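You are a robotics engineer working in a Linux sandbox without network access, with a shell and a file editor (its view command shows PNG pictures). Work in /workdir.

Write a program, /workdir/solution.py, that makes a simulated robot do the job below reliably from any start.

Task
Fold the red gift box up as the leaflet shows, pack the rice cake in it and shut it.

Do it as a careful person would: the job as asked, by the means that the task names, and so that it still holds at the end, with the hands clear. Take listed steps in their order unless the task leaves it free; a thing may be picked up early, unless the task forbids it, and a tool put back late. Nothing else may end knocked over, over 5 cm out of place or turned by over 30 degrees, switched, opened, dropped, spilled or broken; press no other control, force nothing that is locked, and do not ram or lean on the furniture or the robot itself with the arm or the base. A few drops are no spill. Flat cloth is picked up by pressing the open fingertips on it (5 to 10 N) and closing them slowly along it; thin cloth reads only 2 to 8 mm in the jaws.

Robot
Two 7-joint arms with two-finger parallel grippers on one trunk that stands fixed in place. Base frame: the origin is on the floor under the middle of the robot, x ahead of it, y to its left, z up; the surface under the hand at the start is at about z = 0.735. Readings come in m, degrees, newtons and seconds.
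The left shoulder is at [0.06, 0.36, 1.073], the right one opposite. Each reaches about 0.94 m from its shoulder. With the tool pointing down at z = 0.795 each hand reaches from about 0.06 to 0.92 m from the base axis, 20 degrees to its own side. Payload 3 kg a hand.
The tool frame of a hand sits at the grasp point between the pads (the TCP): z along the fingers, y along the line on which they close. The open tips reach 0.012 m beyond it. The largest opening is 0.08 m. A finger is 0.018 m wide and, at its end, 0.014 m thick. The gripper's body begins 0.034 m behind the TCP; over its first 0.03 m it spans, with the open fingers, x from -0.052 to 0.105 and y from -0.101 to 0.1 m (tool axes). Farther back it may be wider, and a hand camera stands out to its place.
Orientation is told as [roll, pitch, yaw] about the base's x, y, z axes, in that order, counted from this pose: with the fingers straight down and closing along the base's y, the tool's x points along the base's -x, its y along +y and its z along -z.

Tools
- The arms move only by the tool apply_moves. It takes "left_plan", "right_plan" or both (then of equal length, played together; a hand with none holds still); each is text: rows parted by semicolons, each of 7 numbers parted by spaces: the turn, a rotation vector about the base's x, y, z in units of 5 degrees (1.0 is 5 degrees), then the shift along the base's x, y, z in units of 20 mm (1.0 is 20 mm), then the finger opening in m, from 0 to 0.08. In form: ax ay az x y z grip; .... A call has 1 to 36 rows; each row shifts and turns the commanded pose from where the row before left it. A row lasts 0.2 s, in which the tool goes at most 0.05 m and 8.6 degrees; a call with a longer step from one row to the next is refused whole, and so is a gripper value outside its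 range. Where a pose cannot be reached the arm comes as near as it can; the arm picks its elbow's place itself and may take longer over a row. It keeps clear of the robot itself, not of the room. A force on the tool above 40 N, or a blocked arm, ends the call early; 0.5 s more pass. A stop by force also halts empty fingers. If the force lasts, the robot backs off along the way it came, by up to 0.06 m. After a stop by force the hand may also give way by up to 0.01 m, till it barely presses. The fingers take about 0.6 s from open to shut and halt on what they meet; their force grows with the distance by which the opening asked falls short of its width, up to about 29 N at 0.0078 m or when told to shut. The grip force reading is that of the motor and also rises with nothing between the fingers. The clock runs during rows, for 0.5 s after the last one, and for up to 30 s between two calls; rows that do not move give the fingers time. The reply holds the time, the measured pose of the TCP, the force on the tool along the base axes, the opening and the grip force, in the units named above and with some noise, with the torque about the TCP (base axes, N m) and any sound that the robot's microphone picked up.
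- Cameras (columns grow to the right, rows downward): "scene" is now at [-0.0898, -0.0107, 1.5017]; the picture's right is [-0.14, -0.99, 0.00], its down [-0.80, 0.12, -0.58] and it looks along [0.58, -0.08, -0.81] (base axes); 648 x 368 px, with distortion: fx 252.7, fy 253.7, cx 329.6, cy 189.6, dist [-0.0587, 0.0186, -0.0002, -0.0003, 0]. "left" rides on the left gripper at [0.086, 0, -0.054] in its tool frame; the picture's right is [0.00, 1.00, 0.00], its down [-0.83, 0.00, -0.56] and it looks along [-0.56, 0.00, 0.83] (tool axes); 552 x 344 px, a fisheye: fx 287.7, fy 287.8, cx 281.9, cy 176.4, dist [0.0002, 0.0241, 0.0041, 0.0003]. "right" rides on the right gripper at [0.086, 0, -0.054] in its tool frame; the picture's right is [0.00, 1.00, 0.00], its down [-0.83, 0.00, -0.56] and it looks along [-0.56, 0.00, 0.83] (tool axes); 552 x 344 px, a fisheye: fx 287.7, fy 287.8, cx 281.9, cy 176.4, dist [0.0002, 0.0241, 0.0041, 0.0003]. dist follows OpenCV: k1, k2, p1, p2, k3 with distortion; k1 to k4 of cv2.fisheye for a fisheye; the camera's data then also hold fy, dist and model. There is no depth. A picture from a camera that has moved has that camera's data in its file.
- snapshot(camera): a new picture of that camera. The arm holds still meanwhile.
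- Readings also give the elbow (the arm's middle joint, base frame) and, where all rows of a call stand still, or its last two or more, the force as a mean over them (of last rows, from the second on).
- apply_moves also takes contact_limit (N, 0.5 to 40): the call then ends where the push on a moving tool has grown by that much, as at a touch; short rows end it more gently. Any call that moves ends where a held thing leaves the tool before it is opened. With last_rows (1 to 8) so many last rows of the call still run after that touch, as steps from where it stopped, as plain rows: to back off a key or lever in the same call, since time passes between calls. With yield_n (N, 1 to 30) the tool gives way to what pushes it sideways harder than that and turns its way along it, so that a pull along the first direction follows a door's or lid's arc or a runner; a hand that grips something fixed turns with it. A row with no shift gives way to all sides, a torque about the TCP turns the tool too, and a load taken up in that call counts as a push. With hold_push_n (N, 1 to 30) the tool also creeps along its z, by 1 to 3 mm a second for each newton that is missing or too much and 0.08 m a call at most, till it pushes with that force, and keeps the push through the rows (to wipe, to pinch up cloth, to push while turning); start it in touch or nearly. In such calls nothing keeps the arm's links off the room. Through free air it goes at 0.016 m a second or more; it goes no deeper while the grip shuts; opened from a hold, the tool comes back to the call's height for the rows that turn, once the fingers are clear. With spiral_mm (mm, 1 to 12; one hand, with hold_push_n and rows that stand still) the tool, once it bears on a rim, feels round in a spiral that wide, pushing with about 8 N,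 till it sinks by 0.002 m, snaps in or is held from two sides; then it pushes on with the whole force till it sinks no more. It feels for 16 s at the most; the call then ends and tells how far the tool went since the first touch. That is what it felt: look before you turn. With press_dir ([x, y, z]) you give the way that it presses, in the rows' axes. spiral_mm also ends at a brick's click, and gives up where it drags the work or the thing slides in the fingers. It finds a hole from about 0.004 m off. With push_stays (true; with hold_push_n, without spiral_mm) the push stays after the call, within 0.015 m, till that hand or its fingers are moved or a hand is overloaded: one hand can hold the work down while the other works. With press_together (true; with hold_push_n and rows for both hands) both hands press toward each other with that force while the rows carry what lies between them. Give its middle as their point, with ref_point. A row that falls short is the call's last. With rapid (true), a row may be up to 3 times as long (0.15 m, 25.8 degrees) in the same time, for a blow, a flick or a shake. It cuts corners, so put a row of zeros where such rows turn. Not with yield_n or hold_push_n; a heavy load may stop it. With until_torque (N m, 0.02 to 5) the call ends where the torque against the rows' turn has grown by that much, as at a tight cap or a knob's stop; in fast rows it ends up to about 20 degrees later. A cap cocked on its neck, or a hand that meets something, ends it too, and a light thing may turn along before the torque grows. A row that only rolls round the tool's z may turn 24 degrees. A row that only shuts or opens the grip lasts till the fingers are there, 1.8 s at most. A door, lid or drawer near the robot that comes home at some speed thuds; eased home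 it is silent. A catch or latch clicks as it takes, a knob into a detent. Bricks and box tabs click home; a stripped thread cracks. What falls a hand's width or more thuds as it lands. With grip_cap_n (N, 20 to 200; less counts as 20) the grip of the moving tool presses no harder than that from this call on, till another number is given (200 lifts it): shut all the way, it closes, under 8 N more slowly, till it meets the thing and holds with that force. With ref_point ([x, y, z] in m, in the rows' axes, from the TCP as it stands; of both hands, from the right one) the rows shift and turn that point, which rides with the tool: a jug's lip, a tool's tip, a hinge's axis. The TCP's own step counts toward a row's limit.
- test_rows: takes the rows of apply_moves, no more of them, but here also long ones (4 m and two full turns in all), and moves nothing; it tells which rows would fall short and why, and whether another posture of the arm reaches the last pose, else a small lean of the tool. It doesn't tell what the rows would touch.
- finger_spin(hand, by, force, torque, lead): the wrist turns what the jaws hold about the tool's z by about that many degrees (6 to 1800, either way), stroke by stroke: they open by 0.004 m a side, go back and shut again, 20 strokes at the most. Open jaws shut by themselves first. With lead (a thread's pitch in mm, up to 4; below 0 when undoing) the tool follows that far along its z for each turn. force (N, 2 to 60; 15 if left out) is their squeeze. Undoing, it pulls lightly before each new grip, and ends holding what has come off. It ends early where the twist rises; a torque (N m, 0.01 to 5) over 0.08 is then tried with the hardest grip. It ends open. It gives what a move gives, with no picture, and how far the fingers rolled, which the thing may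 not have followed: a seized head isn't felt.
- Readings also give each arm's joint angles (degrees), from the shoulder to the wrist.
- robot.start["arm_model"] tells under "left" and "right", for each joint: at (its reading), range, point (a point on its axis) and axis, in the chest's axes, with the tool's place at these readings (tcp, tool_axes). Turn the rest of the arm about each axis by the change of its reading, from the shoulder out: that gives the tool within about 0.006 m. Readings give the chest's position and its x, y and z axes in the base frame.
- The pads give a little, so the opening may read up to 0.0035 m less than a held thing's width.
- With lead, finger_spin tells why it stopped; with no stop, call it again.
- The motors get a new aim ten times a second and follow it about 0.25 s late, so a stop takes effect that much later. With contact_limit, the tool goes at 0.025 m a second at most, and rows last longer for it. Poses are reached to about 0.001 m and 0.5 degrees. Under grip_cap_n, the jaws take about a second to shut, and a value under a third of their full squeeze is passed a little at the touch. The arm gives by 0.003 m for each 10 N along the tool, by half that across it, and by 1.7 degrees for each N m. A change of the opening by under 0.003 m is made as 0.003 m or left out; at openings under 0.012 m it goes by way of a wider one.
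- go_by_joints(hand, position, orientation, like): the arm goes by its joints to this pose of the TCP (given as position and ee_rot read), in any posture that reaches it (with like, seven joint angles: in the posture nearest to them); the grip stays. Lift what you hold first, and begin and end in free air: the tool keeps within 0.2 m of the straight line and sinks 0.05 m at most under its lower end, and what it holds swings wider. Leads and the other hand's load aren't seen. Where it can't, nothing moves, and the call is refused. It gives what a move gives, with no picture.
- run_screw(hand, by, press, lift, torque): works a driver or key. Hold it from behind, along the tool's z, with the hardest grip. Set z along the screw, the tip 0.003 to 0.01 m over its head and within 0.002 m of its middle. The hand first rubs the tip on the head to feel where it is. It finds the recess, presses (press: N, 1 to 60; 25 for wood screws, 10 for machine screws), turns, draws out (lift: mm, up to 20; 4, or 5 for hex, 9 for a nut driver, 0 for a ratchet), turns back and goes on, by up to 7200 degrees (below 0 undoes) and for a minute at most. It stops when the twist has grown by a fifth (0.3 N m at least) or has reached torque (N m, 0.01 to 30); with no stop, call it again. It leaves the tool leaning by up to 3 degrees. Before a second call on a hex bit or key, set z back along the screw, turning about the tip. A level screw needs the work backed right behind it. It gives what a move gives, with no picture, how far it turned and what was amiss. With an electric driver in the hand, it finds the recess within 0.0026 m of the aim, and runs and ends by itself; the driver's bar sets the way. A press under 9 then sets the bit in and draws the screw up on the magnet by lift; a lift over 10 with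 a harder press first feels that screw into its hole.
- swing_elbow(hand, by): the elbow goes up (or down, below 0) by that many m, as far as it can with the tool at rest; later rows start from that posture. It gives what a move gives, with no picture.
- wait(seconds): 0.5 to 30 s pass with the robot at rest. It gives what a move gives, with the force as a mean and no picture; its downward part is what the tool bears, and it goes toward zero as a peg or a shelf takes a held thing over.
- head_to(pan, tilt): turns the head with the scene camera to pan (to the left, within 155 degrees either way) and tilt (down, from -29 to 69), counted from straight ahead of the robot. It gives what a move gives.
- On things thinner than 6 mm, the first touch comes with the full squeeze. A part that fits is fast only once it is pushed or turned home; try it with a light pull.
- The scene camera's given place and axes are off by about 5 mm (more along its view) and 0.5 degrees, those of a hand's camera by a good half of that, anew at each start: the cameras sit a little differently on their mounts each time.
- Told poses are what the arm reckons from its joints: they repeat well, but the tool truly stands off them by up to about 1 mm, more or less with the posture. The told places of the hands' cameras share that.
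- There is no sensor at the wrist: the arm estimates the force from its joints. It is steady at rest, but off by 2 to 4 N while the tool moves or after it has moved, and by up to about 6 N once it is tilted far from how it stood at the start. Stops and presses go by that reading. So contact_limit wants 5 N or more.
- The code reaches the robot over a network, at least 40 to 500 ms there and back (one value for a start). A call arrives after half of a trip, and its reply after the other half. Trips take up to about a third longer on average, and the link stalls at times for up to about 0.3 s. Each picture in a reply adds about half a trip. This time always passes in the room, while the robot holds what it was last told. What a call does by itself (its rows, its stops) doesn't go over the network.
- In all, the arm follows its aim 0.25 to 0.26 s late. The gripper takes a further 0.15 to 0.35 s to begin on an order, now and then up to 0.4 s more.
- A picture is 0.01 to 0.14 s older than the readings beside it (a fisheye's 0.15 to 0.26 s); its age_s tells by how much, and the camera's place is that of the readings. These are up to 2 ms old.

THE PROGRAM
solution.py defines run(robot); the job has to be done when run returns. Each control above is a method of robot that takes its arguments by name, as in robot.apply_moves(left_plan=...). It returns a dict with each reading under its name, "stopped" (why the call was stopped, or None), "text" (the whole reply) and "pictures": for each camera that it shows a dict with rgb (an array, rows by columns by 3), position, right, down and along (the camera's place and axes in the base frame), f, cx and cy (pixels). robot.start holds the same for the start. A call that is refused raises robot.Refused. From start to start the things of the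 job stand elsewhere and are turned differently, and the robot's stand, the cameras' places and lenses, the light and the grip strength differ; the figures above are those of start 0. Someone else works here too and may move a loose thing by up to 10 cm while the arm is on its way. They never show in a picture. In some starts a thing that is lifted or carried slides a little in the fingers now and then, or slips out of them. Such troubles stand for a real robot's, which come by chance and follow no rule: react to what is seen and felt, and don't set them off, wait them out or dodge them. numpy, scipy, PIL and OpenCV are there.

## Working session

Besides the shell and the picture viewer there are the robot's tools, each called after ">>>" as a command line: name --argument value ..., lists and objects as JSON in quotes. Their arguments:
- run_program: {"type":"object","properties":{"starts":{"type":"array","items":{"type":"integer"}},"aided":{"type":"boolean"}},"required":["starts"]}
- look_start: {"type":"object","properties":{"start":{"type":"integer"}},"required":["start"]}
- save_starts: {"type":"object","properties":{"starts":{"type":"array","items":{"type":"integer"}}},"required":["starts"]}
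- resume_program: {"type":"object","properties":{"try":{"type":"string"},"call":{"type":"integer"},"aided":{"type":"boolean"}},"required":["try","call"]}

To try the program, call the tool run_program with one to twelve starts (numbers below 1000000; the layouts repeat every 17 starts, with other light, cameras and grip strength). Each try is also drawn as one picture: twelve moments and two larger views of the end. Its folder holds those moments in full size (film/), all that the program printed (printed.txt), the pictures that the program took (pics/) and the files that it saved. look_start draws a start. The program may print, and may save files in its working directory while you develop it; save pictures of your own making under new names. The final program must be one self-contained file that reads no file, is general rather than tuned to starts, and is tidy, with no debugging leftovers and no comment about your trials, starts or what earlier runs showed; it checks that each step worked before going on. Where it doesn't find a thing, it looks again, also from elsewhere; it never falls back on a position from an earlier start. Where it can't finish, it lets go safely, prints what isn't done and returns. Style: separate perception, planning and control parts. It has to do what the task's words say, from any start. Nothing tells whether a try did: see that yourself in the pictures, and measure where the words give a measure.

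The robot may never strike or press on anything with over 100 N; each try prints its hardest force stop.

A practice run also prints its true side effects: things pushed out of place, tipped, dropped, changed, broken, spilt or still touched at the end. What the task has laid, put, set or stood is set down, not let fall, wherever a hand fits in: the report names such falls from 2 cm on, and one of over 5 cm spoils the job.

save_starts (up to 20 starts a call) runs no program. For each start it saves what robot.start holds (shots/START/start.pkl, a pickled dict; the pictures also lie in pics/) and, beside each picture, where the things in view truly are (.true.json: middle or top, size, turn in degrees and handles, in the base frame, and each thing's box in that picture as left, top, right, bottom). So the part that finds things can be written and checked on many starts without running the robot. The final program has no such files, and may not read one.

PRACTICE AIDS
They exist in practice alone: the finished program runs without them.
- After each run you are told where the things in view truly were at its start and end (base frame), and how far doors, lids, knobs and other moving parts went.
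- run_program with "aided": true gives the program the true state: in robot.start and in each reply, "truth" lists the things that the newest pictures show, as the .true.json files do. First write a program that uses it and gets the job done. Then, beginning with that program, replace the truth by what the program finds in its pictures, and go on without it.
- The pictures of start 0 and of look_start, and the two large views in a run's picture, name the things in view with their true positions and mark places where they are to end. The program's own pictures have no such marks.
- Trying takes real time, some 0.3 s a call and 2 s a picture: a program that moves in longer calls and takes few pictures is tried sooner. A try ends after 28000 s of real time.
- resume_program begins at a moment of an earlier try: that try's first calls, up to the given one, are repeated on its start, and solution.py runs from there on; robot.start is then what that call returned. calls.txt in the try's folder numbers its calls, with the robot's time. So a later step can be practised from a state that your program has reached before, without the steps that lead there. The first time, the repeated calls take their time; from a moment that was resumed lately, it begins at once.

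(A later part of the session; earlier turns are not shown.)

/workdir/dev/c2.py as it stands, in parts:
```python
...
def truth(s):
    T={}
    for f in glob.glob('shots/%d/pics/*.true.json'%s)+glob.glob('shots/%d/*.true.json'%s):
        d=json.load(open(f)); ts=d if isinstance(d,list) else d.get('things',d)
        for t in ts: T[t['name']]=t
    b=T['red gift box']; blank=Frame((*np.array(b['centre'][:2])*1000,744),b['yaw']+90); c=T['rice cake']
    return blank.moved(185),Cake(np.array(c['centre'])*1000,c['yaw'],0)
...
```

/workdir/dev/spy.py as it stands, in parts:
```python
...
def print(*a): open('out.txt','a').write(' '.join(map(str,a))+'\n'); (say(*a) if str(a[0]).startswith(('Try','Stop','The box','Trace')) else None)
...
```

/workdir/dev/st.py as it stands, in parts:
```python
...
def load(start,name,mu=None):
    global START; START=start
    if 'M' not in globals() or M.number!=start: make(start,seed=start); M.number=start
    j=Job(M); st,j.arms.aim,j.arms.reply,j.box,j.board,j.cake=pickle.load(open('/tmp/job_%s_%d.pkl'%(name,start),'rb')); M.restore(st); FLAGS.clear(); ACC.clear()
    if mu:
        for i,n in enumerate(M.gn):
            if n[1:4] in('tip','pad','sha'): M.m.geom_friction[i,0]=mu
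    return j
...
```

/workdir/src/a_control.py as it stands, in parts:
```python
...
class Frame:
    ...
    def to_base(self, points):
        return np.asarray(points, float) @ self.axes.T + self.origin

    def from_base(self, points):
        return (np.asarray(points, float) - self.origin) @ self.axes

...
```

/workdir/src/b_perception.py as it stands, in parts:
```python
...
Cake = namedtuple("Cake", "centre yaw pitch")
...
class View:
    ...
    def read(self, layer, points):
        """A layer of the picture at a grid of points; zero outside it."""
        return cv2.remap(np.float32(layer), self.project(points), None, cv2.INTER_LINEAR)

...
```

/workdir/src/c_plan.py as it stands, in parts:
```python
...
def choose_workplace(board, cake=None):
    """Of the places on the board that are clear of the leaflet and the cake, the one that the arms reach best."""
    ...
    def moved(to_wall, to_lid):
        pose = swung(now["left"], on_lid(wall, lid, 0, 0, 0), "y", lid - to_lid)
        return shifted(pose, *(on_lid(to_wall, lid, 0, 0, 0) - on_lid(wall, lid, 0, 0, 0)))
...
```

View /workdir/dev/a.png

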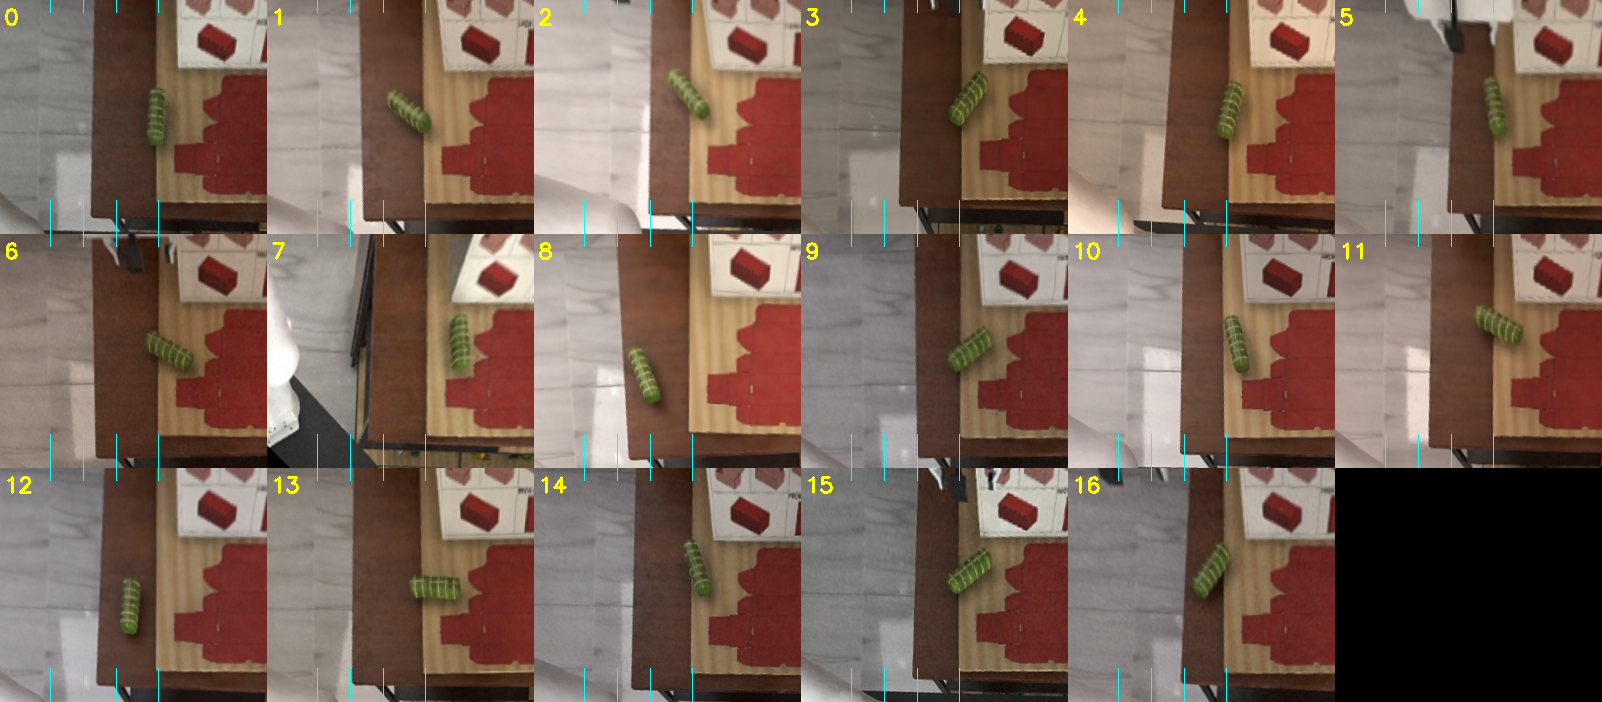

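```bash
cd /workdir && export OMP_NUM_THREADS=1 OPENBLAS_NUM_THREADS=1 && cat > dev/c5.py <<'E'
exec(open('dev/c2.py').read().split("if __name__")[0])
for s in range(17):
    board,cake=truth(s); u0,v0,_=board.from_base(cake.centre); w0=choose_workplace(board) or board.moved(-160)
    out='%2d psi %4.0f u0 %4.0f v0 %3.0f best %s |'%(s,(cake.yaw-board.yaw+90)%180-90,u0,v0,np.int32(w0.origin[:2]))
    for du in (0,20,40,60,120,180,200):
        c=Cake(board.to_base((u0+du,318,11.5)),board.yaw,0); w=choose_workplace(board,c)
        near=board.to_base((u0+du-115,318,0))
        out+=' +%d:%s r%.0f'%(du,w and np.int32(w.origin[:2]-w0.origin[:2]),np.hypot(*(near[:2]-(60,-360))))
        if w and np.abs(w.origin-w0.origin).max()<1: break
    print(out)
E
python3 dev/c5.py; sed -n 1,60p dev/model.py | cut -c1-260
```

```text
 0 psi   -4 u0  -78 v0 272 best [ 455 -160] | +0:[ -35 -100] r577 +20:[  -5 -100] r589 +40:[   0 -100] r601 +60:[-25   0] r613 +120:[0 0] r652
 1 psi   51 u0  -52 v0 314 best [ 455 -160] | +0:[0 0] r708
 2 psi   41 u0   -9 v0 274 best [ 440 -160] | +0:[0 0] r755
 3 psi  -36 u0  -35 v0 254 best [ 455 -160] | +0:[-25  -5] r584 +20:[-5 -5] r597 +40:[0 0] r611
 4 psi  -15 u0  -56 v0 268 best [ 445 -160] | +0:[  5 -50] r620 +20:[  5 -45] r631 +40:[  5 -45] r643 +60:[  5 -40] r655 +120:[0 0] r694
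 5 psi    9 u0  -34 v0 271 best [ 455 -160] | +0:[0 0] r692
 6 psi   60 u0  -78 v0 237 best [ 455 -160] | +0:[  0 -50] r654 +20:[-10   0] r665 +40:[0 0] r677
 7 psi    4 u0  -50 v0 191 best [540 -40] | +0:None r590 +20:None r610 +40:None r629 +60:None r649 +120:None r709 +180:None r768 +200:None r788
 8 psi   21 u0 -154 v0 401 best [ 455 -160] | +0:[  0 -95] r582 +20:[ -5 -95] r592 +40:[   0 -100] r602 +60:[-35   0] r613 +120:[0 0] r648
 9 psi  -52 u0  -64 v0 243 best [ 455 -160] | +0:[  0 -40] r667 +20:[0 0] r679
10 psi   13 u0  -55 v0 233 best [ 455 -160] | +0:[  0 -35] r646 +20:[  0 -35] r657 +40:[  0 -35] r668 +60:[-5  0] r680 +120:[0 0] r717
11 psi   63 u0   -4 v0 254 best [ 455 -160] | +0:[0 0] r685
12 psi   -4 u0 -131 v0 349 best [ 455 -160] | +0:[  0 -85] r591 +20:[  0 -80] r602 +40:[  0 -80] r613 +60:[  0 -80] r625 +120:[0 0] r664
13 psi   87 u0  -77 v0 231 best [ 455 -160] | +0:[  0 -20] r667 +20:[  0 -20] r678 +40:[  0 -15] r689 +60:[0 0] r701
14 psi   18 u0  -15 v0 253 best [ 450 -160] | +0:[0 0] r710
15 psi  -52 u0  -34 v0 240 best [ 435 -165] | +0:[  0 -35] r638 +20:[  0 -35] r649 +40:[  0 -35] r660 +60:[0 0] r672
16 psi  -36 u0  -24 v0 308 best [ 455 -160] | +0:[0 0] r754
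"""Rough offline model (own measurements) of the blank and two floating hands, with the robot's call interface."""
import numpy as np, mujoco, pickle, json, cv2, copy
from scipy.spatial.transform import Rotation as Rot
from scipy.spatial import ConvexHull
import sys; sys.path.insert(0,'/workdir/dev')
from kin import Arm
R0=np.diag([-1.,1,-1])
def V(a): return ' '.join('%.6f'%v for v in np.ravel(a))
def prism(poly,z0,z1): return [(x,y,z) for x,y in poly for z in (z0,z1)]
def rectp(u0,u1,v0,v1): return [(u0,v0),(u1,v0),(u1,v1),(u0,v1)]
def panels():
    P={'floor':(None,None,None,rectp(-46.5,46.5,-98.3,98.3),0)}
    P['F']=('floor',(-46.5,0),(0,1),rectp(-105,-46.5,-95,95),190)
    P['B']=('floor',(46.5,0),(0,-1),rectp(46.5,105.3,-95,95),190)
    P['Lid']=('B',(105.3,0),(0,-1),rectp(105.3,195.1,-87,87),174)
    t=[(195.1,82),(225,82),(234,80),(241,75),(245.5,67),(247,59)]
    P['T']=('Lid',(195.1,0),(0,-1),t+[(u,-v) for u,v in t],164)
    for n,s in (('l',1),('r',-1)):
        ear=[(49.5,95),(49.5,132),(52.5,135),(86.5,135),(102.8,111),(102.8,95)]
        P[n+'fe']=('F',(-76,95*s),(s,0),[(-u,v*s) for u,v in ear],55)
        P[n+'be']=('B',(76,95*s),(s,0),[(u,v*s) for u,v in ear],55)
        P[n+'w']=('Lid',(150,87*s),(s,0),[(u,v*s) for u,v in [(108,87),(110,99),(116,110),(125,120),(136,128),(148,134),(170,134),(187,87)]],79)
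        P[n+'o']=('floor',(0,98.3*s),(s,0),[(u,v*s) for u,v in [(-46,98.3),(46,98.3),(47.3,157.4),(-47.3,157.4)]],93)
        P[n+'t']=(n+'o',(0,157.4*s),(s,0),rectp(-45.5,45.5,157.4*s,164.2*s),86)
        P[n+'i']=(n+'t',(0,164.2*s),(s,0),[(u,v*s) for u,v in [(-43,164.2),(43,164.2),(40.5,221.5),(-40.5,221.5)]],86)
    return P
LONG={'F':'front wall','B':'back wall','Lid':'lid','T':'tuck flap'}
for n,w in (('l','left'),('r','right')):
    LONG.update({n+'fe':w+' front ear',n+'be':w+' back ear',n+'w':w+' lid wing',n+'o':w+' outer wall',n+'t':w+' wall top',n+'i':w+' inner wall'})
def cyl(r,z0,z1,n=12): return [(r*np.cos(a),r*np.sin(a),z) for a in np.arange(n)*2*np.pi/n for z in (z0,z1)]
def boxv(x,y,z): return [(a,b,c) for a in x for b in y for c in z]
HAND={'body':boxv((-17,17),(-97,97),(-34,))+boxv((-20,20),(-101,101),(-39,))+boxv((-21,21),(-97,97),(-95,))+cyl(32,-93,-107),
      'black':boxv((-52,-28),(-17,17),(-48,-88)),
      'cam':[(96+a*0.83-c*0.56*0,b,-60+c) for a,b,c in boxv((-12,12),(-11,11),(-13,15))],
      'stalk':boxv((25,),(-4.5,4.5),(-86,-95))+boxv((88,),(-4.5,4.5),(-60,-69)),
      'l7':cyl(44,-107,-250)}
def finger(s):
    tip=[(x,y*s,z) for x,z in [(-9,-6),(9,-6),(-9,8.5),(9,8.5),(-8,11),(8,11),(-5.5,12.2),(5.5,12.2)] for y in (1.2,14 if z<9 else 13)]
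    sh=boxv((-9,9),(7*s,14*s),(-3.5,))+boxv((-10.5,10.5),(11*s,24.5*s),(-21,))+boxv((-10.5,10.5),(11*s,25.5*s),(-34,))
    return {'tip':tip,'shank':sh,'pad':boxv((-8.5,8.5),(0,6*s),(-6,11.6))}
class Refused(Exception): pass
class Model:
    Refused=Refused
    def __init__(s,start=0,mu=0.45,my=1.5,seed=0,noise=0.0,arms=True,imp="0.95 0.99",heavy=3,ref=0.005,muf=float(__import__('os').environ.get('MUF',1.0)),place=None):
        s.rng=np.random.default_rng(seed); s.noise=noise; s.use_arms=arms
        D=pickle.load(open('/workdir/shots/%d/start.pkl'%start,'rb')); th={}
        for c in ('scene','left','right'):
            for t in json.load(open('/workdir/shots/%d/pics/000_%s.true.json'%(start,c)))['things']: th[t['name']]=t
        b=th['red gift box']; s.O=np.array([*b['centre'][:2],0.744]); s.yaw=b['yaw']+90; ck=th['rice cake']
        if place:
            rel=Rot.from_euler('z',-s.yaw,degrees=True).apply(np.array(ck['centre'])-s.O); dy=place[2]-s.yaw; s.O=np.array([place[0]/1000,place[1]/1000,0.744]); s.yaw=place[2]
            if len(place)>3: rel[:2]=np.array(place[3:5])/1000; ck['yaw']=place[5]-dy
            ck={**ck,'centre':list(s.O+Rot.from_euler('z',s.yaw,degrees=True).apply(rel)),'yaw':ck['yaw']+dy}
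        s.P=P=panels(); s.mesh={}
        def mesh(n,v): s.mesh[n]=np.array(v,float)/1000; return n
        def body(n):
            par,piv,ax,poly,w=P[n]; o=np.array(piv if piv else (0,0),float); po=np.array(P[par][1] if par and P[par][1] else (0,0),float)
            mesh(n,prism(np.array(poly)-o,-1.4,1.4))
            if par: x='<body gravcomp="GC" name="%s" pos="%s 0"><joint name="%s" axis="%s 0" range="-140 140" armature="2e-6" damping="%g" frictionloss="%g"/>'%(n,V((o-po)/1000),n,V(ax),w*2e-5,w*my*1e-3*0.06)
            else: x='<body gravcomp="GC" name="floor" pos="%s" euler="0 0 %g"><freejoint/>'%(V(s.O+[0,0,0.0014]),s.yaw)
```

```bash
cd /workdir && cp -r src dev/src_bak6 2>/dev/null; cat dev/ed.py; grep -n "PARKED =" -B8 -A3 src/c_plan.py; grep -n "def leave_side" -A8 src/c_plan.py; grep -n "blend(\|tilt_and_twist(\|refined(\|sample(" src/*.py; python3 - <<'E'
import json,glob
S=set()
for f in glob.glob('/workdir/shots/*/pics/*.true.json'):
    for t in json.load(open(f))['things']:
        if t['name']=='rice cake': S.add((int(f.split('/')[3]),tuple(t['size']),t['tilt'],round(t['centre'][2]*1000)))
print(sorted(S))
E
sed -n 60,175p dev/model.py | grep -n "cake\|leaf\|'!" | cut -c1-330
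```

```text
def sub(f,a,b):
    f={'a':'a_control.py','b':'b_perception.py','c':'c_plan.py','d':'d_job.py'}[f]
    s=open('/workdir/src/'+f).read(); assert s.count(a)==1,(f,a,s.count(a)); open('/workdir/src/'+f,'w').write(s.replace(a,b))
395-
396-
397-def on_lid(wall, lid, along, depth, v):
398-    """A point along the lid from its hinge and at a depth in front of its inner face; lid counts from +u."""
399-    c, s = cos_sin(lid)
400-    return about(BACK, WALL, wall, v) + (along * c - depth * s, 0, along * s + depth * c)
401-
402-
403:PARKED = tips((0, -240, 170), attitude(70, side=-25), 40)
404-
405-
406-def park(now):
390:def leave_side(now):
391-    opened = now["right"]._replace(gap=24)
392-    return [beat(right=opened),
393-            beat(BRISK, right=drawn_back(opened, 50)),
394-            beat(right=[shifted(drawn_back(opened, 80), v=-60), PARKED])]
395-
396-
397-def on_lid(wall, lid, along, depth, v):
398-    """A point along the lid from its hinge and at a depth in front of its inner face; lid counts from +u."""
src/a_control.py:92:def tilt_and_twist(axes):
src/a_control.py:99:def blend(start, end, share):
src/a_control.py:101:    x, y, twist = (1 - share) * tilt_and_twist(start.axes) + share * tilt_and_twist(end.axes)
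src/a_control.py:106:def refined(way):
src/a_control.py:107:    return [way[0]] + [blend(a, b, share) for a, b in zip(way, way[1:])
src/a_control.py:118:def sample(way, marks, count):
src/a_control.py:122:        poses.append(blend(way[leg - 1], way[leg], (mark - marks[leg - 1]) / (marks[leg] - marks[leg - 1])))
src/a_control.py:284:            ways = {frame.hand(hand): refined([tracks[frame.hand(hand)][-1], *map(frame.pose_to_base, way)])
src/a_control.py:289:                track += sample(ways[hand], marks[hand], count) if hand in ways else [track[-1]] * count
src/a_control.py:361:        return {hand: [self.aim[hand], *(blend(self.aim[hand], track[reached], share) for share in (1 / 3, 2 / 3)),
src/c_plan.py:47:    return pose._replace(axes=attitude(np.degrees(tilt_and_twist(pose.axes)[2])))
[(0, (0.142, 0.046, 0.041), 0, 765), (1, (0.142, 0.046, 0.041), 6, 761), (2, (0.142, 0.046, 0.041), 0, 765), (3, (0.142, 0.046, 0.041), 0, 765), (4, (0.142, 0.046, 0.041), 0, 765), (5, (0.142, 0.046, 0.041), 0, 765), (6, (0.142, 0.046, 0.041), 0, 765), (7, (0.142, 0.046, 0.041), 0, 765), (8, (0.142, 0.046, 0.041), 0, 756), (9, (0.142, 0.046, 0.041), 0, 765), (10, (0.142, 0.046, 0.041), 0, 765), (11, (0.142, 0.046, 0.041), 0, 765), (12, (0.142, 0.046, 0.041), 0, 756), (13, (0.142, 0.046, 0.041), 0, 765), (14, (0.142, 0.046, 0.041), 0, 765), (15, (0.142, 0.046, 0.041), 0, 765), (16, (0.142, 0.046, 0.041), 7, 761)]
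19:        st={'board':boxv((-125,495),(-275,275),(-9,0)),'table':boxv((-165,560),(-700,600),(-40,-9)),'leaf':boxv((267,271),(-210,210),(0,))+boxv((458,462),(-210,210),(265,))}
21:        cake=[(x,23*k*np.cos(a),20.5*k*np.sin(a)) for x,k in ((-71,.55),(-62,1),(62,1),(71,.55)) for a in (np.arange(12)+.5)*np.pi/6]
22:        X+='<body name="cake" pos="%s" euler="0 0 %g"><freejoint/><geom name="cake" type="mesh" mesh="%s" mass="0.28" contype="1" conaffinity="1"/><geom name="core" type="mesh" mesh="%s" mass="0.001" contype="4" conaffinity="0"/></body>'%(V(np.array(ck['centre'])+[0,0,.002]),ck['yaw'],mesh('cake',cake),mesh('core',boxv((-70,7
75:                if 'board' in (a,b) and (a in s.P or b in s.P or 'cake' in (a,b)) or (a,b)==('cake','table'): continue
92:            if e>1e-3: s.log['!reach'+h[0]]=max(s.log.get('!reach'+h[0],0),e*1000)
94:            if mg.min()<3: s.log['!q%d%s'%(mg.argmin()+1,h[0])]=1
98:            if dist<0.012 and dist!=0: k='!'+s.gn[i]+'/'+s.gn[j]; s.log[k]=min(s.log.get(k,99),dist*1000)
104:            if dist<0.015: s.log['!arms']=min(s.log.get('!arms',99),dist*1000)
109:                if dd.min()<0.012: s.log['!leaf'+h]=min(s.log.get('!leaf'+h,99),dd.min()*1000)
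```

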